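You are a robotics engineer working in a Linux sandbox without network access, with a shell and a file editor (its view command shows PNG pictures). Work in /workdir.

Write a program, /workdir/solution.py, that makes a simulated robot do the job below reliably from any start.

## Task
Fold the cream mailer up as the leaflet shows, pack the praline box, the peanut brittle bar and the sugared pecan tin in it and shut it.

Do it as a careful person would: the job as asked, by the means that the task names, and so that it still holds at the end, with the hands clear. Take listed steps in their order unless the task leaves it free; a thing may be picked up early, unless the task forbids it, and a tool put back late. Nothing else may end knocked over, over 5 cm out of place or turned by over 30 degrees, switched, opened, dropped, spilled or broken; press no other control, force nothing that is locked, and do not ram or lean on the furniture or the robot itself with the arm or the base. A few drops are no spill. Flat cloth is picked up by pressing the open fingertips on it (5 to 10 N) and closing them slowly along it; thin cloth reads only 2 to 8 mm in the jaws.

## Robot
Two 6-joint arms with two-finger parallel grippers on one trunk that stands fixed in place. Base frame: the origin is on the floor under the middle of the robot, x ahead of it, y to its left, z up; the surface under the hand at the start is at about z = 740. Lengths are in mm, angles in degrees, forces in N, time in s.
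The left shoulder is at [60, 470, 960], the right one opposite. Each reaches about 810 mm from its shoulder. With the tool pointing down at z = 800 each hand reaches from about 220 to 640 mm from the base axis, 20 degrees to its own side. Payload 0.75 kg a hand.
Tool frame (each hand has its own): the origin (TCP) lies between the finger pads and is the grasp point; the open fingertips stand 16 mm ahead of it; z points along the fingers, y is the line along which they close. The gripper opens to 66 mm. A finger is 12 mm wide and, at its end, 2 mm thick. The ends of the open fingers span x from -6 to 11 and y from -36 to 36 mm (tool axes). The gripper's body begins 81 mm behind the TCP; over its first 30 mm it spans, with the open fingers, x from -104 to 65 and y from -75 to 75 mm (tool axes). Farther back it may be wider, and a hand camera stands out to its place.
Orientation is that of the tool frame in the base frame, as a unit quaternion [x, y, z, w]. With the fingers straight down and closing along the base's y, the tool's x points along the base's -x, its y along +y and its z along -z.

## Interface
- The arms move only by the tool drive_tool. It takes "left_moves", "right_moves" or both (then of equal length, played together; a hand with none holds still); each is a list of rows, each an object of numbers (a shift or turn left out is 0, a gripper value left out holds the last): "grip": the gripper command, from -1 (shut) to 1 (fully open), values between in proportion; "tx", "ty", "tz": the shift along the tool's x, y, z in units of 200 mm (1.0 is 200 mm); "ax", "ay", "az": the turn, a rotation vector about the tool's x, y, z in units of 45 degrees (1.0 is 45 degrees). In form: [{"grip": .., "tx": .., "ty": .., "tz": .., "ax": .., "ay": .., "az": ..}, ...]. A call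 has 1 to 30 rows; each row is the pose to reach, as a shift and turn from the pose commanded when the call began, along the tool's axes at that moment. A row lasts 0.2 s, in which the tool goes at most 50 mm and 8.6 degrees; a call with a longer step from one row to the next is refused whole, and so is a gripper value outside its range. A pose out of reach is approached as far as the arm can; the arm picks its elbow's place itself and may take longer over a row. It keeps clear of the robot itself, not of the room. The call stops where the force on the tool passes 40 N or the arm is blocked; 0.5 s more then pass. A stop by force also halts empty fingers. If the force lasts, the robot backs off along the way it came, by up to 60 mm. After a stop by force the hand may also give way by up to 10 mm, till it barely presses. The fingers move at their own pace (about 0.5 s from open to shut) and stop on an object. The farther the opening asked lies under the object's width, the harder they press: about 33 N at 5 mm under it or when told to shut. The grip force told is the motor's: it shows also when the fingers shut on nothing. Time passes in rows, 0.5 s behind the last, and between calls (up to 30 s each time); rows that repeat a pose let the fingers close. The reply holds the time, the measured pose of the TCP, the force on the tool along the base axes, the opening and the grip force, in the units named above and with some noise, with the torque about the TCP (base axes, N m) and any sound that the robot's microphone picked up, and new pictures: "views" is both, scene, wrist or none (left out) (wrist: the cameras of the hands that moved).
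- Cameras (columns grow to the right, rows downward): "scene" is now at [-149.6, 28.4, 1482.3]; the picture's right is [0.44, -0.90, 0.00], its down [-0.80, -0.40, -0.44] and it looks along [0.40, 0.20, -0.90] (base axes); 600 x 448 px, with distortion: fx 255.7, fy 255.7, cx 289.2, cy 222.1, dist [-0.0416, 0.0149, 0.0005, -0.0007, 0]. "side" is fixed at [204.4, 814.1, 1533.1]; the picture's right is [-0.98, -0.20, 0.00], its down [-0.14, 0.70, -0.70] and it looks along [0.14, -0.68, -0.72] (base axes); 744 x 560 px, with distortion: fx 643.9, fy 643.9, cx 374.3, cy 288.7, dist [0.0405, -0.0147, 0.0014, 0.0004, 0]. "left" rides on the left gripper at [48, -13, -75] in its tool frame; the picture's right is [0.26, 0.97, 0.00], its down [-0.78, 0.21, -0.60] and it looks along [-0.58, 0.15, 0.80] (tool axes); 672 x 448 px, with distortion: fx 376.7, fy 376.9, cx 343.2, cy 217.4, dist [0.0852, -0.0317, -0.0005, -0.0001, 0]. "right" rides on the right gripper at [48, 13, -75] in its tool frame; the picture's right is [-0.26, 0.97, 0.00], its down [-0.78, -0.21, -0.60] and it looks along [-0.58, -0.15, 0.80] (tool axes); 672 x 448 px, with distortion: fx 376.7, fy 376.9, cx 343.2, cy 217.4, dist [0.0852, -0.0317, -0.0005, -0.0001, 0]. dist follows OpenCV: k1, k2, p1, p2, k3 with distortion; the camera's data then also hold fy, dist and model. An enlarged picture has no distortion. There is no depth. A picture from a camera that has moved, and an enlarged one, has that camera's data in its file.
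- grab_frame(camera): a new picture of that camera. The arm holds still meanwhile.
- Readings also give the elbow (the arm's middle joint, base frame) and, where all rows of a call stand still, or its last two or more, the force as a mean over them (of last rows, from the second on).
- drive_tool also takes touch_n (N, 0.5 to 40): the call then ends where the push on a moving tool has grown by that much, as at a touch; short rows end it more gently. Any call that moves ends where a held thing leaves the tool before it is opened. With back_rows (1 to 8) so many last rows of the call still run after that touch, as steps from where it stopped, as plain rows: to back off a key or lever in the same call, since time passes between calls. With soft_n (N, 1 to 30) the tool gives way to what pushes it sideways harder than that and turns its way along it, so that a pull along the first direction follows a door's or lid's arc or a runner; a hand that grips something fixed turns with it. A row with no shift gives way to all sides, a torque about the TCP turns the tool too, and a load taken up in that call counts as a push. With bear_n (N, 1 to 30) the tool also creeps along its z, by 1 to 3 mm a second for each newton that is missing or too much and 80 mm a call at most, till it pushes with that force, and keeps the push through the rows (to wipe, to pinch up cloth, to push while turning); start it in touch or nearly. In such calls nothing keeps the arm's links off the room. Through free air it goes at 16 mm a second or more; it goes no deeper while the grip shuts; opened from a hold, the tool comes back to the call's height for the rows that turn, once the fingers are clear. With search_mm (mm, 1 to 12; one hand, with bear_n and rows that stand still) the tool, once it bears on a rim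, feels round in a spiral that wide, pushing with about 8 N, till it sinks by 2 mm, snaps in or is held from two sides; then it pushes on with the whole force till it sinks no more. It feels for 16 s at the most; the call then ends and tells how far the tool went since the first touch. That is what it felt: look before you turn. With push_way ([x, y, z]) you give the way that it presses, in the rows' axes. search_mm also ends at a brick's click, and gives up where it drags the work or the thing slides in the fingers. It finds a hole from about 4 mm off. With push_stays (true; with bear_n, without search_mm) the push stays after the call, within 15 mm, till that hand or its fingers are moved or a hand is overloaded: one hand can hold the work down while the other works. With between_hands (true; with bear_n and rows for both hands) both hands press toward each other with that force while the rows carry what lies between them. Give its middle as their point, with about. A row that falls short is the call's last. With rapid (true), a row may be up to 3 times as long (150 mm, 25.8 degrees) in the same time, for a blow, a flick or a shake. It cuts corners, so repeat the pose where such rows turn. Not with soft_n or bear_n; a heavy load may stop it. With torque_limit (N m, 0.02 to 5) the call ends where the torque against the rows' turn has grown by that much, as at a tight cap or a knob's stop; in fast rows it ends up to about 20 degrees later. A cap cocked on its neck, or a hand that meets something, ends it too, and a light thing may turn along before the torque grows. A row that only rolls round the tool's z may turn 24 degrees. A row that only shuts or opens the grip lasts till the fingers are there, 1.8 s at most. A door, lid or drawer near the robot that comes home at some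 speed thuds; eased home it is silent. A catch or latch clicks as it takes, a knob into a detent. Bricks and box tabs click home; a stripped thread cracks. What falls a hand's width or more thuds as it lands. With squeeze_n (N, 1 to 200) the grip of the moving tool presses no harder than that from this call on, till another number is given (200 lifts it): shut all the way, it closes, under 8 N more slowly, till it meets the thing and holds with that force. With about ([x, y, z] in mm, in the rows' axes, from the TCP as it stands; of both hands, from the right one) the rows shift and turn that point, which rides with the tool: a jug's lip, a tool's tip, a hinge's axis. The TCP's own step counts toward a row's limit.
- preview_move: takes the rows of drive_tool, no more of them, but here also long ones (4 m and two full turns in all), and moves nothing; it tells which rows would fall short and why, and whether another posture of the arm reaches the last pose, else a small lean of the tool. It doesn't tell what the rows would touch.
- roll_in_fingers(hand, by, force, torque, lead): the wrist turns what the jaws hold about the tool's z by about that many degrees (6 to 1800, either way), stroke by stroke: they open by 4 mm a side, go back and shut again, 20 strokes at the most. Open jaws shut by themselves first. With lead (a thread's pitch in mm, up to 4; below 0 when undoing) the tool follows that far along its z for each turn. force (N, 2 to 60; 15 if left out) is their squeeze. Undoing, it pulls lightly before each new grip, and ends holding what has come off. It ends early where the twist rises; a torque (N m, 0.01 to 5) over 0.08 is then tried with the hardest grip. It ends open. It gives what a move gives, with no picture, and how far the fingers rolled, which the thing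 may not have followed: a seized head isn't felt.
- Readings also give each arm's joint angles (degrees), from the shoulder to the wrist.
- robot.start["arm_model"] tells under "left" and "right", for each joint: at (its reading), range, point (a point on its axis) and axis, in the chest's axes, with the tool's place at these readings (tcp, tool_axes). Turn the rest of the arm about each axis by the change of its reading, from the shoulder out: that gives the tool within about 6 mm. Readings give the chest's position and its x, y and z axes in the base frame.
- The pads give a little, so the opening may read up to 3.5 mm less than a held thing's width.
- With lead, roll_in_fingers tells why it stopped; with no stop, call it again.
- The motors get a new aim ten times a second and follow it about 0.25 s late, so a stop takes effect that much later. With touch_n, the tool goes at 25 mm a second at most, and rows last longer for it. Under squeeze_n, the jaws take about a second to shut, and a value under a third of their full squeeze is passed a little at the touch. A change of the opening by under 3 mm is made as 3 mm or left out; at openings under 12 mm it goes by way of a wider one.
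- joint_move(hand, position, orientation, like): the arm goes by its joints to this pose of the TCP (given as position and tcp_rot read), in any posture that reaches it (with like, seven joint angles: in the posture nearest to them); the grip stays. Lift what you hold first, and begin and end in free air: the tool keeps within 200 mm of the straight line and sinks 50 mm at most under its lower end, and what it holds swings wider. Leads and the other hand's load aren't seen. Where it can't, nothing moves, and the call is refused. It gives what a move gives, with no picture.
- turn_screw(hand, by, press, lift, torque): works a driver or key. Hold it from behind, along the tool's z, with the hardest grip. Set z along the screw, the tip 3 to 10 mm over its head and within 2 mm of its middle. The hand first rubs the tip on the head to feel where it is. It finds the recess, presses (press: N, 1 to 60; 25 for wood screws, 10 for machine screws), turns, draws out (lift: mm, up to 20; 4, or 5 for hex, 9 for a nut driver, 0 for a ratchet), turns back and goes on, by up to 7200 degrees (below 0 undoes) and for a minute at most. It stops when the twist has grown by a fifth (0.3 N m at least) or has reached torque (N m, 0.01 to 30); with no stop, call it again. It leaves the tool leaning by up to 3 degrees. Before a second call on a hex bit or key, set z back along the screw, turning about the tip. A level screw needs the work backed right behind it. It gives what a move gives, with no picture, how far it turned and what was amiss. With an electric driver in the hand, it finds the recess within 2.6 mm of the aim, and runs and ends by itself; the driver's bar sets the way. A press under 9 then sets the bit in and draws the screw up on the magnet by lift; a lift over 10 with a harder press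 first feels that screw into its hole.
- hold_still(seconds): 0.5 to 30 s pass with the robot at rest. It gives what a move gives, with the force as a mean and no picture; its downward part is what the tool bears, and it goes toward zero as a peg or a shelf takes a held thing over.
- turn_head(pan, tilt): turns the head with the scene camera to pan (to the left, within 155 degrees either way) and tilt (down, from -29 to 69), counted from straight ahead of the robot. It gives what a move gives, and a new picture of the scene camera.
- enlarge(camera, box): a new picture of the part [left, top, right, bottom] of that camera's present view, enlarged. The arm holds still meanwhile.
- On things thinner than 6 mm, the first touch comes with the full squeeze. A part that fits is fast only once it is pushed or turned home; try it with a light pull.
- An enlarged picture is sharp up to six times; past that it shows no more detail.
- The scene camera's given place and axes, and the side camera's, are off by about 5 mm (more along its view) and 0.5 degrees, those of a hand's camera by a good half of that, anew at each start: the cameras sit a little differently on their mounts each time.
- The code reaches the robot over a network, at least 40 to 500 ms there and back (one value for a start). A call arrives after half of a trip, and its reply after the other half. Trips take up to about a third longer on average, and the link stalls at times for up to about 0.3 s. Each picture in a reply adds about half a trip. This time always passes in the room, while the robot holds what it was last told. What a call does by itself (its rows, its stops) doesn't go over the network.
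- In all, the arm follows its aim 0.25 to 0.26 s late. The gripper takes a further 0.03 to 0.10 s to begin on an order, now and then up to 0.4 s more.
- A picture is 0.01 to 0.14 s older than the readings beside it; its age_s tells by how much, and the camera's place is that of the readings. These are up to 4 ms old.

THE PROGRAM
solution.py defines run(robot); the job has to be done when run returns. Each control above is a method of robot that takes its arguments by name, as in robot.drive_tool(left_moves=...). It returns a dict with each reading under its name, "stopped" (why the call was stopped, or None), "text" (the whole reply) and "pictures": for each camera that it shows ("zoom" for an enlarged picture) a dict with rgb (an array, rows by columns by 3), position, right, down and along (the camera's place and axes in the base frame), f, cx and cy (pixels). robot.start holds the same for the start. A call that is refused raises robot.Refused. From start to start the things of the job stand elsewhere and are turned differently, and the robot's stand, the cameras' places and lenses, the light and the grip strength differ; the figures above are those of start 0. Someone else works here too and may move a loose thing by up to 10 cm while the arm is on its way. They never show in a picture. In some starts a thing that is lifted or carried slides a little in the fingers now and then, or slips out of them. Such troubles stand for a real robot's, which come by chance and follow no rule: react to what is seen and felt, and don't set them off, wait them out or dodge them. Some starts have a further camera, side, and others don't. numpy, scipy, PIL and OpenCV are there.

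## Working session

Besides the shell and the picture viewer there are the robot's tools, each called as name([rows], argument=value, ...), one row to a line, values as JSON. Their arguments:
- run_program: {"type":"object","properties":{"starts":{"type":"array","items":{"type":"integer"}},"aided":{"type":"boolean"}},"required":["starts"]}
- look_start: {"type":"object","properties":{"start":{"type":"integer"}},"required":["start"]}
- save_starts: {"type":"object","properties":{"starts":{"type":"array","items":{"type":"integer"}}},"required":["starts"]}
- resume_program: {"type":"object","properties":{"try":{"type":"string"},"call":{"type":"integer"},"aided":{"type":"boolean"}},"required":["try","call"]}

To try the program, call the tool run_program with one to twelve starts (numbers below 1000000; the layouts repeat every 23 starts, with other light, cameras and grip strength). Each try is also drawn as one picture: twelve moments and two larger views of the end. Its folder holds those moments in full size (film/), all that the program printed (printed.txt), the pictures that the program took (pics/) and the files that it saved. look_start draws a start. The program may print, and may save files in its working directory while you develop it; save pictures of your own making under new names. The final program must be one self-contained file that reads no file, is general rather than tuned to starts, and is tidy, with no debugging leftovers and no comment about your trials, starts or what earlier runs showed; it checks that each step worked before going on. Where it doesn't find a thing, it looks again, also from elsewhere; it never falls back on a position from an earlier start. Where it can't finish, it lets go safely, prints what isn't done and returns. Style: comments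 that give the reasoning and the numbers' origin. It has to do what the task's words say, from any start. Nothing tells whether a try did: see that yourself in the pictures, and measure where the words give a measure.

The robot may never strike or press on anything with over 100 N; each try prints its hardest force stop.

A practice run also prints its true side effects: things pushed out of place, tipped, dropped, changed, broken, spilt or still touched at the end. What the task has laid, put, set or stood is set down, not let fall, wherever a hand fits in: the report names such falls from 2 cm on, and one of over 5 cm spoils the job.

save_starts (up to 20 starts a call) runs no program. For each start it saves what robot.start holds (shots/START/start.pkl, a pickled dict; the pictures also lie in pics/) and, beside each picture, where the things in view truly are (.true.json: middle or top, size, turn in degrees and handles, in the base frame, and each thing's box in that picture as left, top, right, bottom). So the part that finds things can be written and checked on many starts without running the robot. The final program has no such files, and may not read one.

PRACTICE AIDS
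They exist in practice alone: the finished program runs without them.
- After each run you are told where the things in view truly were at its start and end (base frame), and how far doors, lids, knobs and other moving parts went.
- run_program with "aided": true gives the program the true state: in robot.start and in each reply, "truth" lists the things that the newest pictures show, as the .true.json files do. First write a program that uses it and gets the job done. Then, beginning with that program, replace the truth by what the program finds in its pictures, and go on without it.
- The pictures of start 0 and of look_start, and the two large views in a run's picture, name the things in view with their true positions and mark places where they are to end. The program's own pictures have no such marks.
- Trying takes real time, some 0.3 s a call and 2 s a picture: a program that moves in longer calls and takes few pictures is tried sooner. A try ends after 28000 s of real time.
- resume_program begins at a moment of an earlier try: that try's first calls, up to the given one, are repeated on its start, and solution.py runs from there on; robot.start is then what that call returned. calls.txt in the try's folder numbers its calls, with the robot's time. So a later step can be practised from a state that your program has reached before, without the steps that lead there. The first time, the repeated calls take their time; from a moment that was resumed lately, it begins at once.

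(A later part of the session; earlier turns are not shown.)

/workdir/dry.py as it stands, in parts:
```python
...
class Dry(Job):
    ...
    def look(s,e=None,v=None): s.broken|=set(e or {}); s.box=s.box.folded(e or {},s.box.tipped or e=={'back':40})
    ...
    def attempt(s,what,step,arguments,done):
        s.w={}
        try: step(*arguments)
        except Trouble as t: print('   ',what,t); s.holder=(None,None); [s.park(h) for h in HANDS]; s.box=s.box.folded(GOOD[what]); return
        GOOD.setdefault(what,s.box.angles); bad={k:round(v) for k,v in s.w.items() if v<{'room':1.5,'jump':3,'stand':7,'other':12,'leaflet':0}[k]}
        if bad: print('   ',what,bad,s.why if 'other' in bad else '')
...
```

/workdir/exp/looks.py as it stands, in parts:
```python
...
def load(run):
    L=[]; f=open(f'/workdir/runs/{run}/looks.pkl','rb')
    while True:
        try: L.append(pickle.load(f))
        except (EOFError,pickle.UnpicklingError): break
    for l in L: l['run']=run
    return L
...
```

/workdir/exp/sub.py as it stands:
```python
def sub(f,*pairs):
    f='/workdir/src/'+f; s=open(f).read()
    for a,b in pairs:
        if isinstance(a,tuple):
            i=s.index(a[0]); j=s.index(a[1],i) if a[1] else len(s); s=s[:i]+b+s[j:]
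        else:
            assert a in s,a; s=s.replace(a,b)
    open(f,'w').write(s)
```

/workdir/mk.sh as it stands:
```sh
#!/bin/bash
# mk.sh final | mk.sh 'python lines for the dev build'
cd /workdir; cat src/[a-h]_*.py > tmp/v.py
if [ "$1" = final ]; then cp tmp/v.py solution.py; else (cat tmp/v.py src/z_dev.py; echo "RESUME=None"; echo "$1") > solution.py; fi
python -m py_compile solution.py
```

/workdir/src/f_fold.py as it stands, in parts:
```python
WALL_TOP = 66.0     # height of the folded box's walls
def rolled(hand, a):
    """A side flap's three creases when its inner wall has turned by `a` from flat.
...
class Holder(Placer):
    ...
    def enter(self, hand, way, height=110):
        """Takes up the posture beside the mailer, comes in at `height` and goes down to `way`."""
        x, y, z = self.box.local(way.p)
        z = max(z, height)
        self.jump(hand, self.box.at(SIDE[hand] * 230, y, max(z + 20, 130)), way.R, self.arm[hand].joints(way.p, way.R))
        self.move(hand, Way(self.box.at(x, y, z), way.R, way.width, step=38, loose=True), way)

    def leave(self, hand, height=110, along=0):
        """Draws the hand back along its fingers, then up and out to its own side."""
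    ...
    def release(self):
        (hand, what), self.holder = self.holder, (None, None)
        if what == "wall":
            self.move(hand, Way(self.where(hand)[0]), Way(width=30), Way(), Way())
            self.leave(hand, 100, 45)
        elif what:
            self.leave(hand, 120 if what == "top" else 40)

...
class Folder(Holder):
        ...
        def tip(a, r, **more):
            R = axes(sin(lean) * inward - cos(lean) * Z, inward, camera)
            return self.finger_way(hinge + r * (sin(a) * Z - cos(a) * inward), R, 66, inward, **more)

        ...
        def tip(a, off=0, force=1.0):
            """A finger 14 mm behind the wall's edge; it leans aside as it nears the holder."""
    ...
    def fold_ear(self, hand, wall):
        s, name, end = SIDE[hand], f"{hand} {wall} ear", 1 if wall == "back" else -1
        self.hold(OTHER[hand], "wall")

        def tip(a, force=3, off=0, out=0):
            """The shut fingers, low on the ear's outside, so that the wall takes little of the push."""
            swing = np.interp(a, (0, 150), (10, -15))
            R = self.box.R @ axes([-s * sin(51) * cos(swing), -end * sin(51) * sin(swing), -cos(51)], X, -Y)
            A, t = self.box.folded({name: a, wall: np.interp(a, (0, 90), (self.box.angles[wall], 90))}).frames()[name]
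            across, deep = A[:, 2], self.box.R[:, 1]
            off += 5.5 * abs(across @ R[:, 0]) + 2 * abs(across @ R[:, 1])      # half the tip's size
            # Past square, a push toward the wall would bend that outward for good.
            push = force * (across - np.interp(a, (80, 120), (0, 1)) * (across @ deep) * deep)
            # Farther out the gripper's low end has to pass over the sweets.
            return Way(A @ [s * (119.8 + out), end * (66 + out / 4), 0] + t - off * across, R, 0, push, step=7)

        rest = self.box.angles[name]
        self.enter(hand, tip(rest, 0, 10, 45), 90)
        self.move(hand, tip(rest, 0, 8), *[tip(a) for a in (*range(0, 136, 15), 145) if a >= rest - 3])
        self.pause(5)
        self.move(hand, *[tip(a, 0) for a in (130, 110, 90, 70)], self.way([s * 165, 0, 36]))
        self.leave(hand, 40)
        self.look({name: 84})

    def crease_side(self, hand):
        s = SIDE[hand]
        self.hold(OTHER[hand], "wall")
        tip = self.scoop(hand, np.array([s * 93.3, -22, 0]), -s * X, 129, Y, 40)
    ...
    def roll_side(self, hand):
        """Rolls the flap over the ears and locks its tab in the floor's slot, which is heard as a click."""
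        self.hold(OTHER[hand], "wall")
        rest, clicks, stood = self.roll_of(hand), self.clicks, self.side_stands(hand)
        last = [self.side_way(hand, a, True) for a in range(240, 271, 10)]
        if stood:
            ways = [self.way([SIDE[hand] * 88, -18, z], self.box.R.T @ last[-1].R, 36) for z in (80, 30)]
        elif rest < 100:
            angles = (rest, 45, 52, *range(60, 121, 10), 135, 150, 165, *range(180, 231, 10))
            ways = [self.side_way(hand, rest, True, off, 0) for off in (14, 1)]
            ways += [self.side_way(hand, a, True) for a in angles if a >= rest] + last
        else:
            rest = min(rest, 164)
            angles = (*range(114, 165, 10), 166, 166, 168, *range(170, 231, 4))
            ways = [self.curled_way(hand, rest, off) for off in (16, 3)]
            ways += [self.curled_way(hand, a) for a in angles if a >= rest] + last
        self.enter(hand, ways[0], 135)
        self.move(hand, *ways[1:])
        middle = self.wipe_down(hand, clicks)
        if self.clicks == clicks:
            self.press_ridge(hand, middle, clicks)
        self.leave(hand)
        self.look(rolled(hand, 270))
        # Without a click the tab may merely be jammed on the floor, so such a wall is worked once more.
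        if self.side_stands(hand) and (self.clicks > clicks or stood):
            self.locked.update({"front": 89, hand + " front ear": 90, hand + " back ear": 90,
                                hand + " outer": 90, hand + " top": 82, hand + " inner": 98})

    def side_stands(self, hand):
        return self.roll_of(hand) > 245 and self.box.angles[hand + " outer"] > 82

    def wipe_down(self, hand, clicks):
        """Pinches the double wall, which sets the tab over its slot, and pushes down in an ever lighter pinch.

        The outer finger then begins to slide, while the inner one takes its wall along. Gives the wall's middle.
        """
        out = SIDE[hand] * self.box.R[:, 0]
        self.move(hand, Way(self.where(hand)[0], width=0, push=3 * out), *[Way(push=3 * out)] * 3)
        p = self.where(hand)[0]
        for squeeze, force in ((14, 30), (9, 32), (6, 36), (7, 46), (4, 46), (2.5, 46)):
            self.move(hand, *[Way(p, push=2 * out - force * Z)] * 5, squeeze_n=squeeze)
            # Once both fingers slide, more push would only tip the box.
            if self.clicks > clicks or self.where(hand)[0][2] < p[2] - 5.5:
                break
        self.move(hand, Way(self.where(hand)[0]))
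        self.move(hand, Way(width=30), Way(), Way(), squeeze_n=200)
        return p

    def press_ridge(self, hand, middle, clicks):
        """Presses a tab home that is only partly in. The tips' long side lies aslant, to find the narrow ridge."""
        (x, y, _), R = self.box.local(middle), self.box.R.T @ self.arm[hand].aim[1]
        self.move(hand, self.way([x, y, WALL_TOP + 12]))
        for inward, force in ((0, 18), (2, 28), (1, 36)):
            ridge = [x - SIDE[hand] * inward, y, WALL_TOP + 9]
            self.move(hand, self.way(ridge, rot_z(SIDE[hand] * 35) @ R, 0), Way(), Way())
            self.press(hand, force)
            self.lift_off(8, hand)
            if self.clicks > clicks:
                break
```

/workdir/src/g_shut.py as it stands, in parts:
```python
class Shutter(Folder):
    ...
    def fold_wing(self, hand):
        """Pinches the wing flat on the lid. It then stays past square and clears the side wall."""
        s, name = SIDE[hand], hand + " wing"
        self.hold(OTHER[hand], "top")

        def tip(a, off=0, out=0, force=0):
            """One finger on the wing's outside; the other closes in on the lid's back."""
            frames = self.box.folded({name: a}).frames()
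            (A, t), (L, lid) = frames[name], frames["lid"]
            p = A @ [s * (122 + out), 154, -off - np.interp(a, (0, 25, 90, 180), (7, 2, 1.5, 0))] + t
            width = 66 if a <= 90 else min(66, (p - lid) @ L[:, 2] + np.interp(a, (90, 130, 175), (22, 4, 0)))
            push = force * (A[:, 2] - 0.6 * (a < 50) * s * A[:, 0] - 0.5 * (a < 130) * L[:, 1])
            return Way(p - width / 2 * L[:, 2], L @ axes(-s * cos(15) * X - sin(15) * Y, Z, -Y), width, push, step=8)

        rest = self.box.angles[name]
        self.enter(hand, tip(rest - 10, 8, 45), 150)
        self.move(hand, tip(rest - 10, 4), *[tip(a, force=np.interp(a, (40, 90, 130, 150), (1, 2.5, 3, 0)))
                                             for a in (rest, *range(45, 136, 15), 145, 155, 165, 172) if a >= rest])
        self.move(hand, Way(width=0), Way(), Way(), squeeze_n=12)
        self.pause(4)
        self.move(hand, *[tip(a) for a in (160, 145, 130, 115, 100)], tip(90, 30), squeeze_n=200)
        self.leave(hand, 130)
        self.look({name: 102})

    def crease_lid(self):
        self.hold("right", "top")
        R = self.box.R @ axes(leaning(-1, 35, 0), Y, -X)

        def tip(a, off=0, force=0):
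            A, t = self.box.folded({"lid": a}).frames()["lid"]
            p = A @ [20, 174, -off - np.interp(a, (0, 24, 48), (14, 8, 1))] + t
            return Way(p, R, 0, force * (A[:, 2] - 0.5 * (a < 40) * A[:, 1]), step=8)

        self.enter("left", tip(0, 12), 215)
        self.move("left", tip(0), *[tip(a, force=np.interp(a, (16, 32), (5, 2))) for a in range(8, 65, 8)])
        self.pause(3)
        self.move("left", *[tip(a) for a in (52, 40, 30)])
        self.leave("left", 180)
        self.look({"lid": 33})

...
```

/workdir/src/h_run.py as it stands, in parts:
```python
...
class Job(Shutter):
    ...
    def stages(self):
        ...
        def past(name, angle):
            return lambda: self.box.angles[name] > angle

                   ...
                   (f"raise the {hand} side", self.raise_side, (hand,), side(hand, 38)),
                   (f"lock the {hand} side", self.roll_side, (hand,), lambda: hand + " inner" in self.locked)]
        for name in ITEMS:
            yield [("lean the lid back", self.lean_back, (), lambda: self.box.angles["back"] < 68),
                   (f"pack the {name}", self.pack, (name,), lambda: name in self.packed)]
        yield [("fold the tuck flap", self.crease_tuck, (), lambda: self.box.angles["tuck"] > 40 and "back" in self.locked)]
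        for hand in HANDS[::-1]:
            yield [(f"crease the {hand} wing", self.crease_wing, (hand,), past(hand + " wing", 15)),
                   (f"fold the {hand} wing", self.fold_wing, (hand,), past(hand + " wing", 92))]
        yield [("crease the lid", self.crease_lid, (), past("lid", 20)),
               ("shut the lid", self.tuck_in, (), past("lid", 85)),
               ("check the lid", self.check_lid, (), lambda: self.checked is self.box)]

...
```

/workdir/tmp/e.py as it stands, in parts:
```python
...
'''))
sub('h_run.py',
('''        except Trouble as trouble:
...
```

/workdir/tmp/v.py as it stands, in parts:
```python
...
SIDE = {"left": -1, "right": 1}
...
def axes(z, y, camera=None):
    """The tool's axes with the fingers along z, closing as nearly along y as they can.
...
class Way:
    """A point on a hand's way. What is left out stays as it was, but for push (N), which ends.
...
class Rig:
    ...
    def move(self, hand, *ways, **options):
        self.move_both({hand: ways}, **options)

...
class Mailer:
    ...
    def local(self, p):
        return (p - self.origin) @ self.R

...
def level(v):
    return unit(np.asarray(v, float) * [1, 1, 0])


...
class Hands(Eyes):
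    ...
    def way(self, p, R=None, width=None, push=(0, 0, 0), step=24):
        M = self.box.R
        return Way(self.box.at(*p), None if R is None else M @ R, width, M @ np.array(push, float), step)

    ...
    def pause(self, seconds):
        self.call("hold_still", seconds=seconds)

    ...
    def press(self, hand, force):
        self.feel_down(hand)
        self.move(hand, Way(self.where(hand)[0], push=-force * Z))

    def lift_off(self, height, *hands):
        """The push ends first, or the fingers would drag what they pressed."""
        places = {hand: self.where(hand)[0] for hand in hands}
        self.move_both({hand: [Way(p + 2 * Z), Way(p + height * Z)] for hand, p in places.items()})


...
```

View /workdir/tmp/a.png

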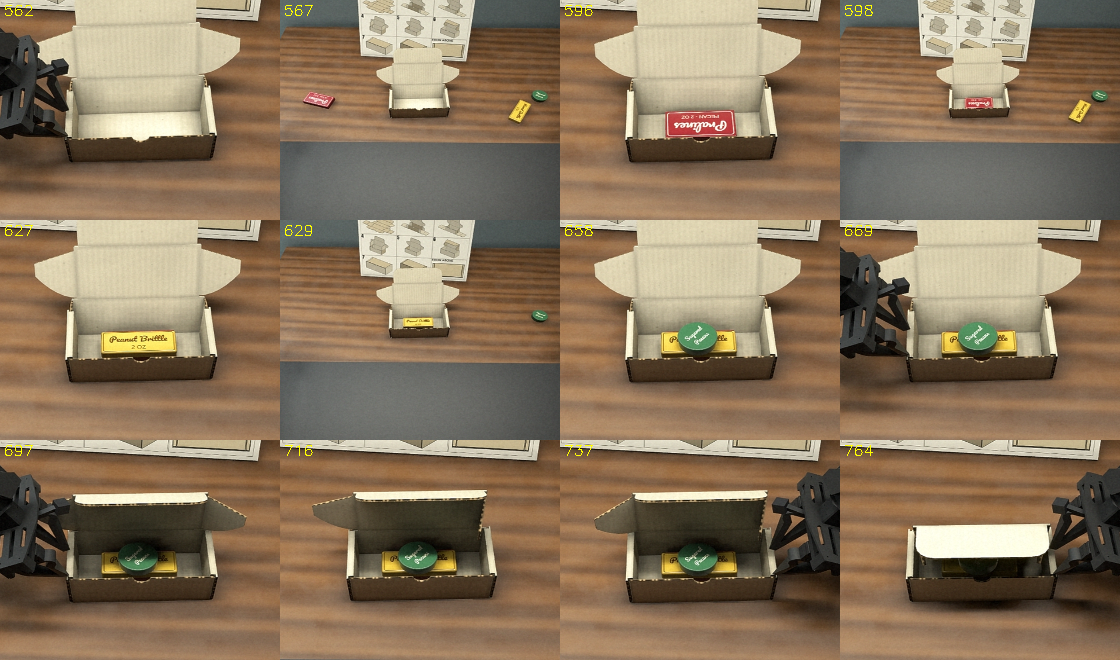

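```bash
cd /workdir; grep -h "fold_wing\|hold_  .W" runs/072_start5[0-3]/log.txt | cut -c1-120 | head -24; python - <<'E'
import pickle,glob,numpy as np
E=[];F=[]
for f in glob.glob('/workdir/runs/07[12]*/looks.pkl'):
    with open(f,'rb') as h:
        while True:
            try: r=pickle.load(h)
            except EOFError: break
            for n,v in r['expected'].items():
                if 'wing' in n and v>90 and r['true'] and len(r['expected'])==1: E.append(r['seen']['angles'][n]-r['true'][2][n]); F.append(r['true'][2][n])
print(np.round(sorted(E),1)); print(np.round(sorted(F),1))
E
```

```text
  #544 fold_wing R 44,42,111 e2,2,-1 w12 | rW=166
  #546 fold_wing R 43,41,111 e1,2,-0 w8 | box[382 -8 11 -90  0] rW=172
  #549 fold_wing R 115,36,111 e-1,1,0 w66 | rW=103
  #585 fold_wing L -47,44,111 e-4,5,-0 w12 | mailer[372 -7  1 -91  0] bar[377 -6 27 88  0] tin[379 -5 43 116  0] lW=166
  #587 fold_wing L -44,42,111 e-1,3,-0 w8 | lW=172
  #590 fold_wing L -116,35,111 e-1,0,0 w66 | lW=102
  #540 fold_wing R 45,42,112 e2,2,1 w8 | rW=172
  #542 fold_wing R 44,42,112 e2,2,1 w7 |
  #545 fold_wing R 116,35,111 e1,-1,-1 w66 | rW=102
  #579 fold_wing L -47,45,113 e-4,4,1 w8 | lW=171 D=-1
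  #581 fold_wing L -43,43,111 e-0,1,-1 w7 |
  #584 fold_wing L -115,37,111 e0,0,-1 w66 | lW=102
  #762 fold_wing R 44,41,111 e1,2,0 w8 | rW=172
  #764 fold_wing R 44,41,111 e1,2,0 w7 |
  #767 fold_wing R 115,34,111 e0,-1,0 w66 | rW=102
  #801 fold_wing L -45,42,112 e-3,3,0 w9 | lW=171
  #803 fold_wing L -45,43,112 e-2,3,0 w7 |
  #806 fold_wing L -115,35,111 e0,-0,-1 w65 | lW=102
  #624 fold_wing R 44,42,111 e2,2,-0 w9 | rW=171
  #626 fold_wing R 44,42,111 e1,2,-0 w7 |
  #629 fold_wing R 114,36,110 e-1,0,-1 w66 | rW=102
  #663 fold_wing L -44,43,112 e-2,1,1 w9 | lW=172 D=-1
  #665 fold_wing L -44,43,112 e-1,1,1 w7 |
  #668 fold_wing L -116,36,111 e-1,-1,-0 w66 | lW=102
[-2.  -1.9 -1.9 -1.9 -1.8 -1.7 -1.7 -1.5 -1.5 -1.5 -1.5 -1.4 -1.4 -1.3
 -1.3 -1.3 -1.2 -1.2 -1.2 -1.2 -1.2 -1.1 -1.1 -1.1 -1.  -1.  -0.7 -0.6
 -0.6 -0.6 -0.6 -0.4 -0.3 -0.  -0.   0.4  0.5]
[101.1 101.3 101.4 101.4 101.5 101.5 101.6 101.6 101.6 101.7 101.7 101.8
 101.8 101.8 101.8 101.8 101.9 101.9 101.9 101.9 101.9 101.9 101.9 101.9
 101.9 101.9 102.  102.1 102.1 102.1 102.2 102.3 102.3 102.4 102.5 102.5
 102.6]
```

```bash
cd /workdir; for s in 50 53 84; do awk '/^== /{p=($0~/shut the lid/)} p' runs/072_start$s/log.txt | grep tuck_in | cut -c1-120; echo; done
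```

```text
  #611 tuck_in L -0,-14,130 e-0,-1,-1 w58 |
  #613 tuck_in L -0,-18,107 e-0,-0,-5 w52 | K=81 D=43
  #615 tuck_in L -0,-10,101 e-0,2,-1 w35 | K=115 D=47
  #617 tuck_in L -1,-19,83 e-1,2,1 w36 | box[384 -8 11 -91  0] D=61
  #619 tuck_in L -3,-33,81 e-3,6,0 w66 | K=109 D=57
  #621 tuck_in L -2,-39,77 e-2,4,-2 w66 | K=105 D=69
  #623 tuck_in L -2,-42,74 e-2,4,-1 w66 | K=99 D=79
  #625 tuck_in L -3,-43,63 e-3,4,-2 w66 | D=92 K=88
  #628 tuck_in L -1,-43,111 e-1,4,-0 w66 |

  #689 tuck_in L -0,-14,131 e-0,-1,1 w58 |
  #691 tuck_in L -1,-18,107 e-1,-0,-5 w52 | K=78 D=45
  #693 tuck_in L -1,-11,102 e-1,1,0 w36 | K=111 D=50
  #695 tuck_in L -1,-18,84 e-1,3,2 w36 | K=115 D=62
  #697 tuck_in L -1,-32,82 e-1,7,1 w66 | K=109 D=58
  #699 tuck_in L -1,-38,80 e-1,5,1 w66 | K=106 D=68
  #701 tuck_in L -1,-42,74 e-1,4,-1 w66 | K=98 D=81
  #703 tuck_in L -1,-43,65 e-1,4,0 w66 | K=88 D=92
  #706 tuck_in L -1,-43,113 e-1,4,2 w66 |

  #710 tuck_in L -0,-12,129 e-0,0,-2 w58 |
  #712 tuck_in L -0,-19,106 e-0,-1,-5 w52 | K=81 D=44
  #714 tuck_in L -0,-10,102 e-0,1,0 w35 | K=114 D=47
  #716 tuck_in L -1,-20,83 e-1,1,1 w35 | D=61
  #718 tuck_in L -2,-33,82 e-2,6,1 w66 | K=109 D=56
  #720 tuck_in L -2,-40,78 e-2,4,-1 w66 | K=105 D=68
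  #722 tuck_in L -2,-43,74 e-2,4,-2 w66 | K=98 D=80
  #724 tuck_in L -2,-44,63 e-2,3,-1 w66 | D=92 K=88
  #727 tuck_in L -0,-43,113 e-0,4,1 w66 |
```

```bash
cd /workdir; python - <<'E'
import sys; sys.path.insert(0,'exp')
from sub import sub
sub('f_fold.py',
("""        middle = self.wipe_down(hand, clicks)
        if self.clicks == clicks:
            self.press_ridge(hand, middle, clicks)
""","""        self.press_level(hand, self.wipe_down(hand, clicks), clicks)
"""),
('hand + " top": 82, hand + " inner": 98})','hand + " top": 88, hand + " inner": 92})'),
(("    def press_ridge(",None),'''    def press_level(self, hand, middle, clicks):
        """The tab clicks 1 mm short of home. With their long side across the double wall, the tips press its top level."""
        s, (x, y, _) = SIDE[hand], self.box.local(middle)
        self.move(hand, self.way([x, y, WALL_TOP + 12]))
        for inward, force in ((0.5, 30), (2.5, 38)):
            self.move(hand, self.way([x - s * inward, y, WALL_TOP + 9], axes(-Z, Y, -s * X), 0), Way(), Way())
            self.press(hand, force)
            self.lift_off(8, hand)
            if self.clicks > clicks:
                break
'''))
sub('g_shut.py',
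('''        """Pinches the wing flat on the lid. It then stays past square and clears the side wall."""
''','''        """Pinches the wing nearly flat on the lid. From 162 it springs back to just past square, and clears the side wall."""
'''),
(("""        rest = self.box.angles[name]
        self.enter(hand, tip(rest - 10, 8, 45), 150)""","    def crease_lid"),
'''        rest = self.box.angles[name]
        farthest = 162 if rest < 80 else 170
        self.enter(hand, tip(rest - 10, 8, 45), 150)
        self.move(hand, tip(rest - 10, 4), *[tip(a, force=np.interp(a, (40, 90, 130, 150), (1, 2.5, 3, 0)))
                                             for a in (rest, *range(45, 136, 15), 148, farthest) if a >= rest])
        self.pause(6)
        self.move(hand, *[tip(a) for a in (145, 130, 115, 100, 92)], tip(85, 30))
        self.leave(hand, 130)
        self.look({name: 0.59 * farthest})

'''))
sub('h_run.py',('past(hand + " wing", 92)','past(hand + " wing", 90)'))
E
./mk.sh 'Dev.TRIES=4'; python dry.py '[(376,0,-90,640,0)]'; python dry.py | head -20; python dry.py '[(x,y,w,640,z) for x,y,w in ((366,0,-90),(392,0,-90),(368,-14,-94),(384,14,-94),(384,-14,-86)) for z in (-1,1)]' | grep -v "crease the [bf]"
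```

```text
376 0 -90 0
    lock the right side the right arm does not reach [358. -91. 816.], joints [  52.   32.   88.   -1.   57. -191.]
    lock the left side the left arm does not reach [358.  91. 816.], joints [  52.   32.   88.   -1.   57. -191.]
373 0 -90 0
    crease the front wall {'other': 12} ('dummy', 'dummy', array([17., 22., 88.]))
    fold the front wall up {'other': 7} ('f+1', 'rail', array([-15.,  -9.,  84.]))
    lock the right side the right arm does not reach [358. -91. 816.], joints [  52.   32.   88.   -1.   57. -191.]
    lock the left side the left arm does not reach [358.  91. 816.], joints [  52.   32.   88.   -1.   57. -191.]
366 0 -90 -1
    lock the right side the right arm does not reach [358. -91. 816.], joints [  52.   33.   88.    2.   58. -191.]
    lock the left side the left arm does not reach [358.  91. 816.], joints [  52.   33.   87.    2.   58. -191.]
366 0 -90 1
    lock the right side the right arm does not reach [358. -91. 816.], joints [  52.   31.   89.   -4.   57. -190.]
    lock the left side the left arm does not reach [358.  91. 816.], joints [  52.   31.   89.   -4.   57. -190.]
392 0 -90 -1
    lock the right side the right arm does not reach [358. -91. 816.], joints [  52.   33.   88.    2.   58. -191.]
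    lock the left side the left arm does not reach [358.  91. 816.], joints [  52.   33.   87.    2.   58. -191.]
392 0 -90 1
    lock the right side the right arm does not reach [358. -91. 816.], joints [  52.   31.   89.   -4.   57. -190.]
    lock the left side the left arm does not reach [358.  91. 816.], joints [  52.   31.   89.   -4.   57. -190.]
368 -14 -94 -1
    lock the right side the right arm does not reach [358. -91. 816.], joints [  52.   33.   88.    2.   58. -191.]
    lock the left side the left arm does not reach [358.  91. 816.], joints [  52.   33.   87.    2.   58. -191.]
368 -14 -94 1
    lock the right side the right arm does not reach [358. -91. 816.], joints [  52.   31.   89.   -4.   57. -190.]
    lock the left side the left arm does not reach [358.  91. 816.], joints [  52.   31.   89.   -4.   57. -190.]
384 14 -94 -1
    lock the right side the right arm does not reach [358. -91. 816.], joints [  52.   33.   88.    2.   58. -191.]
    lock the left side the left arm does not reach [358.  91. 816.], joints [  52.   33.   87.    2.   58. -191.]
384 14 -94 1
    lock the right side the right arm does not reach [358. -91. 816.], joints [  52.   31.   89.   -4.   57. -190.]
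    lock the left side the left arm does not reach [358.  91. 816.], joints [  52.   31.   89.   -4.   57. -190.]
384 -14 -86 -1
    lock the right side the right arm does not reach [358. -91. 816.], joints [  52.   33.   88.    2.   58. -191.]
    lock the left side the left arm does not reach [358.  91. 816.], joints [  52.   33.   87.    2.   58. -191.]
384 -14 -86 1
    lock the right side the right arm does not reach [358. -91. 816.], joints [  52.   31.   89.   -4.   57. -190.]
    lock the left side the left arm does not reach [358.  91. 816.], joints [  52.   31.   89.   -4.   57. -190.]
```

```bash
cd /workdir; sed -i 's/WALL_TOP + 9\], axes(-Z, Y, -s \* X), 0), Way(), Way())/WALL_TOP + 9], axes(-Z, Y, s * X), 0), Way(), Way())/' src/f_fold.py; ./mk.sh 'Dev.TRIES=4'; python dry.py | head -20; python dry.py '[(x,y,w,640,z) for x,y,w in ((366,0,-90),(392,0,-90),(368,-14,-94),(384,14,-94),(384,-14,-86)) for z in (-1,1)]' | grep "^   " | grep -v "crease the [bf]"; sed -i "s/'other':12/'other':30/" dry.py; python dry.py | grep lock; sed -i "s/'other':30/'other':12/" dry.py
```

```text
373 0 -90 0
    crease the front wall {'other': 12} ('dummy', 'dummy', array([17., 22., 88.]))
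    fold the front wall up {'other': 7} ('f+1', 'rail', array([-15.,  -9.,  84.]))
    lock the right side {'other': -2} ('dummy', 'cam', array([108., -35.,  28.]))
    lock the left side {'other': -2} ('dummy', 'cam', array([-108.,  -35.,   29.]))
    lock the right side {'other': -2} ('dummy', 'cam', array([108., -35.,  28.]))
    lock the left side {'other': -2} ('dummy', 'cam', array([-108.,  -35.,   29.]))
```

```bash
cd /workdir; python - <<'E'
import sys; sys.path.insert(0,'exp')
from sub import sub
sub('f_fold.py',
(("        self.press_level(hand, self.wipe_down(","        # Without a click"),
"""        self.wipe_down(hand, clicks)
        self.leave(hand)
        self.release()
        self.look(rolled(hand, 270))
        if self.side_stands(hand):
            self.press_level(hand, clicks)
"""),
(" Gives the wall's middle.",""),
("        self.move(hand, Way(width=30), Way(), Way(), squeeze_n=200)\n        return p\n","        self.move(hand, Way(width=30), Way(), Way(), squeeze_n=200)\n"),
(("    def press_level(",None),'''    def press_level(self, hand, clicks):
        """The tab clicks 1 mm short of home. With their long side across the double wall, the tips press its top level."""
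        s = SIDE[hand]
        self.enter(hand, self.way([s * 89.5, -20, WALL_TOP + 9], axes(-Z, Y, -s * X), 0), 100)
        self.press(hand, 30)
        if self.clicks == clicks:
            self.lift_off(8, hand)
            self.move(hand, self.way([s * 87.5, -20, WALL_TOP + 9]))
            self.press(hand, 38)
        self.leave(hand)
        self.look()
'''))
E
./mk.sh 'Dev.TRIES=4'; python dry.py | head -20; python dry.py '[(x,y,w,640,z) for x,y,w in ((366,0,-90),(392,0,-90),(368,-14,-94),(384,14,-94),(384,-14,-86)) for z in (-1,1)]' | grep "^   " | grep -v "crease the [bf]"
```

```text
373 0 -90 0
    crease the front wall {'other': 12} ('dummy', 'dummy', array([17., 22., 88.]))
    fold the front wall up {'other': 7} ('f+1', 'rail', array([-15.,  -9.,  84.]))
```

```bash
cd /workdir && ls && cat mk.sh && wc -l src/*.py && diff -r old/src_073 src | head -400
```

```text
__pycache__
dry.py
exp
mk.sh
old
pics
runs
sheet.py
shots
solution.py
src
start0
tmp
#!/bin/bash
# mk.sh final | mk.sh 'python lines for the dev build'
cd /workdir; cat src/[a-h]_*.py > tmp/v.py
if [ "$1" = final ]; then cp tmp/v.py solution.py; else (cat tmp/v.py src/z_dev.py; echo "RESUME=None"; echo "$1") > solution.py; fi
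python -m py_compile solution.py
   343 src/a_motion.py
    91 src/b_mailer.py
   498 src/c_vision.py
    47 src/chk.py
   154 src/d_eyes.py
    96 src/dev0.py
   389 src/e_place.py
   364 src/f_fold.py
   231 src/g_shut.py
   102 src/h_run.py
   142 src/z_dev.py
  2457 total
diff -r old/src_073/c_vision.py src/c_vision.py
387,388c387,388
< def item_outline(name, yaw=0):
<     length, width = ITEMS[name][:2]
---
> def item_outline(name, yaw=0, inset=0):
>     length, width = np.array(ITEMS[name][:2]) - 2 * inset
diff -r old/src_073/e_place.py src/e_place.py
51c51
<     def fits(self, hand, p, R):
---
>     def fits(self, hand, p, R, room=3):
54,55c54,55
<         return (joint_room(self.arm[hand].joints(p, R, loose=True)) > 3 and abs(inverse(hand, p, R)[5]) < 162
<                 and self.stand_gap(p, R) > 18 and body[:, 2].min() > TABLE + 22 and self.leaflet_gap(body) > 8)
---
>         return (joint_room(self.arm[hand].joints(p, R, loose=True)) > room and abs(inverse(hand, p, R)[5]) < 162
>                 and self.stand_gap(p, R) > 18 and body[:, 2].min() > TABLE + 18 and self.leaflet_gap(body) > 8)
138,139c138,139
<         start, rim = centre + ITEM_HEIGHT * Z, placed(self.box, RIM[0], np.c_[RIM[1], np.zeros(len(RIM[1]))])
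<         rim = rim[rim[:, 2] < TABLE + 20]
---
>         rim = placed(self.box, RIM[0], np.c_[RIM[1], np.zeros(len(RIM[1]))])
>         rim, easy = rim[rim[:, 2] < TABLE + 20], EASY * [1, -SIDE[hand], 1]
141a142
>             """A way is of use if the item can then be gripped, or has at least come nearer."""
145c146,147
<             return (on_table, room > 5, bool(self.grasp(hand, name, path[-1], yaw)), -np.linalg.norm(path[-1] - EASY * [1, -SIDE[hand], 1]))
---
>             gripped, gain = bool(self.grasp(hand, name, path[-1], yaw)), np.linalg.norm(centre - easy) - np.linalg.norm(path[-1] - easy)
>             return on_table and (gripped or gain > 20), room > 5, gripped, gain
147,150c149,159
<         for way in sorted((rot_z(a) @ X for a in range(0, 360, 15)), key=merit, reverse=True):
<             poses = (pressing(hand, start, turn, lean) for lean in (0, 10, -12, -25) for turn in (0, 45, -45, 90, -90))
<             R = next((R for R in poses if all(self.fits(hand, p, R) for p in (start, start + 70 * Z, start + 80 * way))), None)
<             if R is not None:
---
>         def free(path, R):
>             return all(self.fits(hand, p, R, 1) and not (self.locked and self.mailer_gap(p, R) < 10) for p in path)
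> 
>         # Far out, only the item's near end may be within reach. Pressed 12 mm inside its edge it does not tip.
>         top = centre + ITEM_HEIGHT * Z
>         end = min((top + [x, y, 0] for x, y in item_outline(name, yaw, 12)), key=lambda p: np.linalg.norm(p - shoulder(hand)))
>         ways = sorted(((merit(way), way) for way in (rot_z(a) @ X for a in range(0, 360, 15))), key=lambda pair: pair[0], reverse=True)
>         choices = ((start, way, pressing(hand, start, turn, lean)) for (useful, *_), way in ways if useful for start in (top, end)
>                    for lean in (0, 8, -12, -25) for turn in (0, 45, -45, 90, -90))
>         for start, way, R in choices:
>             if free((start, start + 70 * Z, start + 80 * way), R):
diff -r old/src_073/f_fold.py src/f_fold.py
324,326c324
<         middle = self.wipe_down(hand, clicks)
<         if self.clicks == clicks:
<             self.press_ridge(hand, middle, clicks)
---
>         self.wipe_down(hand, clicks)
327a326
>         self.release()
328a328,329
>         if self.side_stands(hand):
>             self.press_level(hand, clicks)
332c333
<                                 hand + " outer": 90, hand + " top": 82, hand + " inner": 98})
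---
>                                 hand + " outer": 90, hand + " top": 88, hand + " inner": 92})
340c341
<         The outer finger then begins to slide, while the inner one takes its wall along. Gives the wall's middle.
---
>         The outer finger then begins to slide, while the inner one takes its wall along.
352d352
<         return p
354,361c354,359
<     def press_ridge(self, hand, middle, clicks):
<         """Presses a tab home that is only partly in. The tips' long side lies aslant, to find the narrow ridge."""
<         (x, y, _), R = self.box.local(middle), self.box.R.T @ self.arm[hand].aim[1]
<         self.move(hand, self.way([x, y, WALL_TOP + 12]))
<         for inward, force in ((0, 18), (2, 28), (1, 36)):
<             ridge = [x - SIDE[hand] * inward, y, WALL_TOP + 9]
<             self.move(hand, self.way(ridge, rot_z(SIDE[hand] * 35) @ R, 0), Way(), Way())
<             self.press(hand, force)
---
>     def press_level(self, hand, clicks):
>         """The tab clicks 1 mm short of home. With their long side across the double wall, the tips press its top level."""
>         s = SIDE[hand]
>         self.enter(hand, self.way([s * 89.5, -20, WALL_TOP + 9], axes(-Z, Y, -s * X), 0), 100)
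>         self.press(hand, 30)
>         if self.clicks == clicks:
363,364c361,364
<             if self.clicks > clicks:
<                 break
---
>             self.move(hand, self.way([s * 87.5, -20, WALL_TOP + 9]))
>             self.press(hand, 38)
>         self.leave(hand)
>         self.look()
diff -r old/src_073/g_shut.py src/g_shut.py
135c135
<         """Pinches the wing flat on the lid. It then stays past square and clears the side wall."""
---
>         """Pinches the wing nearly flat on the lid. From 162 it springs back to just past square, and clears the side wall."""
148a149
>         farthest = 162 if rest < 80 else 170
151,154c152,154
<                                              for a in (rest, *range(45, 136, 15), 145, 155, 165, 172) if a >= rest])
<         self.move(hand, Way(width=0), Way(), Way(), squeeze_n=12)
<         self.pause(4)
<         self.move(hand, *[tip(a) for a in (160, 145, 130, 115, 100)], tip(90, 30), squeeze_n=200)
---
>                                              for a in (rest, *range(45, 136, 15), 148, farthest) if a >= rest])
>         self.pause(6)
>         self.move(hand, *[tip(a) for a in (145, 130, 115, 100, 92)], tip(85, 30))
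156c156
<         self.look({name: 102})
---
>         self.look({name: 0.59 * farthest})
diff -r old/src_073/h_run.py src/h_run.py
46c46
<                    (f"fold the {hand} wing", self.fold_wing, (hand,), past(hand + " wing", 92))]
---
>                    (f"fold the {hand} wing", self.fold_wing, (hand,), past(hand + " wing", 90))]
diff -r old/src_073/z_dev.py src/z_dev.py
113a114,117
>     def pull(s,hand,name,centre,yaw):
>         log(f'  #{s.robot.n} PULL',hand,name,centre,yaw,'true',s.item_true(name))
>         pickle.dump((hand,name,centre,yaw,s.table,s.leaflet,s.items,s.box.__dict__,s.arm[hand].zero),open(f'pull{s.robot.n}.pkl','wb'))
>         Job.pull(s,hand,name,centre,yaw)
```

run_program(starts=[112,113,114,115,116,117,118,119,120,121,122,123], aided=true)

```text
start 112: the program ran to its end; ended at 1556 s after 892 calls; force stops 0; side effects: none; picture: runs/075_start112/film.png
truly, at the start (base frame, mm): cream mailer middle [307.0, 28.0, 741.0], turned -81.0 degrees; praline box middle [495.0, 367.0, 748.0], turned 44.0 degrees; cream mailer inside top [311.0, 28.0, 743.0], turned -81.0 degrees; peanut brittle bar middle [456.0, -190.0, 748.0], turned -2.0 degrees; sugared pecan tin middle [553.0, -302.0, 748.0], turned 68.0 degrees; cream mailer right inner wall middle [338.0, -164.0, 741.0], turned to -0.0 degrees (shut 90.0, open 0.0); cream mailer right wall top middle [333.0, -130.0, 741.0], turned to -0.0 degrees (shut 90.0, open 0.0); cream mailer right outer wall middle [327.0, -96.0, 741.0], turned to -0.0 degrees (shut 90.0, open 0.0); cream mailer right back ear middle [397.0, -68.0, 741.0], turned to 0.0 degrees (shut 90.0, open 0.0); cream mailer right lid wing middle [470.0, -52.0, 741.0], turned to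 0.0 degrees (shut 90.0, open 0.0); cream mailer right front ear middle [252.0, -92.0, 741.0], turned to -0.0 degrees (shut 90.0, open 0.0); cream mailer back wall middle [382.0, 40.0, 741.0], turned to -0.0 degrees (shut 90.0, open 0.0); cream mailer left outer wall middle [287.0, 151.0, 741.0], turned to -0.0 degrees (shut 90.0, open 0.0); cream mailer left wall top middle [281.0, 185.0, 741.0], turned to -0.0 degrees (shut 90.0, open 0.0); cream mailer lid middle [455.0, 52.0, 741.0], turned to -0.0 degrees (shut 90.0, open 0.0); cream mailer left back ear middle [362.0, 147.0, 741.0], turned to 0.0 degrees (shut 90.0, open 0.0)
truly, at the end (base frame, mm): cream mailer middle [369.0, 9.0, 741.0], turned -88.0 degrees; praline box middle [378.0, 10.0, 751.0], turned -89.0 degrees; cream mailer inside top [373.0, 10.0, 743.0], turned -88.0 degrees; peanut brittle bar middle [376.0, 11.0, 767.0], turned 92.0 degrees; sugared pecan tin middle [375.0, 13.0, 783.0], turned 141.0 degrees; cream mailer left wall top middle [367.0, 100.0, 805.0], turned to 88.6 degrees (shut 90.0, open 0.0); cream mailer left front ear middle [341.0, 99.0, 772.0], turned to 89.3 degrees (shut 90.0, open 0.0); cream mailer left outer wall middle [367.0, 103.0, 773.0], turned to 89.6 degrees (shut 90.0, open 0.0); cream mailer right wall top middle [372.0, -81.0, 805.0], turned to 89.3 degrees (shut 90.0, open 0.0); cream mailer left inner wall middle [367.0, 96.0, 774.0], turned to 90.8 degrees (shut 90.0, open 0.0)
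truly, parts that move: cream mailer right inner wall turns from 90 (shut) to 0 (open) degrees: -0 at the start, -0 to 110.2 on the way, 90 at the end; cream mailer right wall top turns from 90 (shut) to 0 (open) degrees: -0 at the start, -0 to 93.3 on the way, 89.3 at the end; cream mailer right outer wall turns from 90 (shut) to 0 (open) degrees: -0 at the start, -0 to 90.4 on the way, 89.6 at the end; cream mailer right back ear turns from 90 (shut) to 0 (open) degrees: 0 at the start, -1.2 to 138.3 on the way, 89.3 at the end; cream mailer right lid wing turns from 90 (shut) to 0 (open) degrees: 0 at the start, -0.5 to 160.4 on the way, 94.9 at the end; cream mailer right front ear turns from 90 (shut) to 0 (open) degrees: -0 at the start, -17.4 to 140.5 on the way, 89.3 at the end; cream mailer back wall turns from 90 (shut) to 0 (open) degrees: -0 at the start, -0 to 140.1 on the way, 91 at the end; cream mailer left outer wall turns from 90 (shut) to 0 (open) degrees: -0 at the start, -0 to 90.5 on the way, 89.6 at the end
again: lock the right side #345
again: lock the right side #412
again: lock the left side #584
The mailer is folded, packed and shut.

start 113: the program ran to its end; ended at 1060 s after 682 calls; force stops 0; side effects: none; picture: runs/075_start113/film.png
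truly, at the start (base frame, mm): cream mailer middle [298.0, -169.0, 741.0], turned -128.0 degrees; praline box middle [295.0, 252.0, 748.0], turned 66.0 degrees; cream mailer inside top [301.0, -172.0, 743.0], turned -128.0 degrees; peanut brittle bar middle [411.0, -469.0, 748.0], turned 98.0 degrees; sugared pecan tin middle [281.0, -464.0, 748.0], turned 180.0 degrees; cream mailer left front ear middle [306.0, -38.0, 741.0], turned to -0.0 degrees (shut 90.0, open 0.0); cream mailer left outer wall middle [374.0, -70.0, 741.0], turned to -0.0 degrees (shut 90.0, open 0.0); cream mailer left wall top middle [395.0, -43.0, 741.0], turned to -0.0 degrees (shut 90.0, open 0.0); cream mailer front wall middle [238.0, -124.0, 741.0], turned to 0.0 degrees (shut 90.0, open 0.0); cream mailer left inner wall middle [416.0, -16.0, 741.0], turned to -0.0 degrees (shut 90.0, open 0.0); cream mailer left back ear middle [423.0, -128.0, 741.0], turned to 0.0 degrees (shut 90.0, open 0.0); cream mailer back wall middle [358.0, -215.0, 741.0], turned to -0.0 degrees (shut 90.0, open 0.0); cream mailer left lid wing middle [479.0, -177.0, 741.0], turned to 0.0 degrees (shut 90.0, open 0.0); cream mailer right outer wall middle [222.0, -268.0, 741.0], turned to -0.0 degrees (shut 90.0, open 0.0); cream mailer right lid wing middle [352.0, -343.0, 741.0], turned to 0.0 degrees (shut 90.0, open 0.0); cream mailer lid middle [417.0, -260.0, 741.0], turned to -0.0 degrees (shut 90.0, open 0.0)
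truly, at the end (base frame, mm): cream mailer middle [369.0, 3.0, 741.0], turned -90.0 degrees; praline box middle [379.0, 2.0, 751.0], turned 91.0 degrees; cream mailer inside top [373.0, 3.0, 743.0], turned -90.0 degrees; peanut brittle bar middle [373.0, 7.0, 767.0], turned -89.0 degrees; sugared pecan tin middle [375.0, 4.0, 783.0], turned -11.0 degrees; cream mailer left wall top middle [368.0, 93.0, 805.0], turned to 88.4 degrees (shut 90.0, open 0.0); cream mailer right wall top middle [369.0, -88.0, 805.0], turned to 89.4 degrees (shut 90.0, open 0.0); cream mailer left front ear middle [342.0, 93.0, 772.0], turned to 89.3 degrees (shut 90.0, open 0.0); cream mailer left outer wall middle [368.0, 96.0, 773.0], turned to 89.6 degrees (shut 90.0, open 0.0); cream mailer right outer wall middle [369.0, -91.0, 773.0], turned to 89.6 degrees (shut 90.0, open 0.0)
truly, parts that move: cream mailer left front ear turns from 90 (shut) to 0 (open) degrees: -0 at the start, -9.3 to 143.6 on the way, 89.3 at the end; cream mailer left outer wall turns from 90 (shut) to 0 (open) degrees: -0 at the start, -0 to 90.4 on the way, 89.6 at the end; cream mailer left wall top turns from 90 (shut) to 0 (open) degrees: -0 at the start, -0 to 92.3 on the way, 88.4 at the end; cream mailer front wall turns from 90 (shut) to 0 (open) degrees: 0 at the start, 0 to 139.4 on the way, 89.3 at the end; cream mailer left inner wall turns from 90 (shut) to 0 (open) degrees: -0 at the start, -0 to 110.3 on the way, 91 at the end; cream mailer left back ear turns from 90 (shut) to 0 (open) degrees: 0 at the start, -8.3 to 137.5 on the way, 89.3 at the end; cream mailer back wall turns from 90 (shut) to 0 (open) degrees: -0 at the start, -0 to 140.3 on the way, 91 at the end; cream mailer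 left lid wing turns from 90 (shut) to 0 (open) degrees: 0 at the start, 0 to 159.7 on the way, 94.1 at the end
The mailer is folded, packed and shut.

start 114: the program ran to its end; ended at 1192 s after 694 calls; force stops 0; side effects: none; picture: runs/075_start114/film.png
truly, at the start (base frame, mm): cream mailer middle [323.0, 11.0, 741.0], turned -100.0 degrees; praline box middle [552.0, 235.0, 748.0], turned -106.0 degrees; cream mailer inside top [327.0, 11.0, 743.0], turned -100.0 degrees; peanut brittle bar middle [444.0, -261.0, 748.0], turned 33.0 degrees; sugared pecan tin middle [249.0, -363.0, 748.0], turned -26.0 degrees; cream mailer left outer wall middle [344.0, 134.0, 741.0], turned to -0.0 degrees (shut 90.0, open 0.0); cream mailer left back ear middle [414.0, 106.0, 741.0], turned to 0.0 degrees (shut 90.0, open 0.0); cream mailer left wall top middle [350.0, 169.0, 741.0], turned to -0.0 degrees (shut 90.0, open 0.0); cream mailer left front ear middle [269.0, 131.0, 741.0], turned to -0.0 degrees (shut 90.0, open 0.0); cream mailer back wall middle [398.0, -2.0, 741.0], turned to -0.0 degrees (shut 90.0, open 0.0); cream mailer right inner wall middle [290.0, -180.0, 741.0], turned to -0.0 degrees (shut 90.0, open 0.0); cream mailer right back ear middle [378.0, -109.0, 741.0], turned to 0.0 degrees (shut 90.0, open 0.0); cream mailer front wall middle [249.0, 24.0, 741.0], turned to -0.0 degrees (shut 90.0, open 0.0); cream mailer right wall top middle [296.0, -146.0, 741.0], turned to -0.0 degrees (shut 90.0, open 0.0); cream mailer left inner wall middle [356.0, 202.0, 741.0], turned to -0.0 degrees (shut 90.0, open 0.0); cream mailer right outer wall middle [302.0, -112.0, 741.0], turned to -0.0 degrees (shut 90.0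, open 0.0)
truly, at the end (base frame, mm): cream mailer middle [376.0, -7.0, 741.0], turned -91.0 degrees; praline box middle [387.0, -9.0, 751.0], turned -91.0 degrees; cream mailer inside top [380.0, -7.0, 743.0], turned -91.0 degrees; peanut brittle bar middle [382.0, -4.0, 767.0], turned 89.0 degrees; sugared pecan tin middle [383.0, -5.0, 783.0], turned 21.0 degrees; cream mailer right wall top middle [375.0, -97.0, 805.0], turned to 89.4 degrees (shut 90.0, open 0.0); cream mailer right front ear middle [350.0, -96.0, 772.0], turned to 89.3 degrees (shut 90.0, open 0.0); cream mailer right outer wall middle [375.0, -100.0, 773.0], turned to 89.6 degrees (shut 90.0, open 0.0); cream mailer left wall top middle [378.0, 83.0, 805.0], turned to 88.4 degrees (shut 90.0, open 0.0); cream mailer right inner wall middle [375.0, -93.0, 774.0], turned to 89.9 degrees (shut 90.0, open 0.0); cream mailer right lid wing middle [378.0, -87.0, 780.0], turned to 95.3 degrees (shut 90.0, open 0.0)
truly, parts that move: cream mailer left outer wall turns from 90 (shut) to 0 (open) degrees: -0 at the start, -0 to 90.5 on the way, 89.6 at the end; cream mailer left back ear turns from 90 (shut) to 0 (open) degrees: 0 at the start, -9.1 to 137.4 on the way, 89.3 at the end; cream mailer left wall top turns from 90 (shut) to 0 (open) degrees: -0 at the start, -0 to 91.9 on the way, 88.4 at the end; cream mailer left front ear turns from 90 (shut) to 0 (open) degrees: -0 at the start, -11.7 to 143.3 on the way, 89.3 at the end; cream mailer back wall turns from 90 (shut) to 0 (open) degrees: -0 at the start, -0 to 140.6 on the way, 91 at the end; cream mailer right inner wall turns from 90 (shut) to 0 (open) degrees: -0 at the start, -0 to 110.8 on the way, 89.9 at the end; cream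 mailer right back ear turns from 90 (shut) to 0 (open) degrees: 0 at the start, -1.2 to 137.8 on the way, 89.3 at the end; cream mailer front wall turns from 90 (shut) to 0 (open) degrees: -0 at the start, -0 to 140.5 on the way, 89.3 at the end
The mailer is folded, packed and shut.

start 115: the program ran to its end; ended at 1159 s after 808 calls; force stops 0; side effects: none; picture: runs/075_start115/film.png
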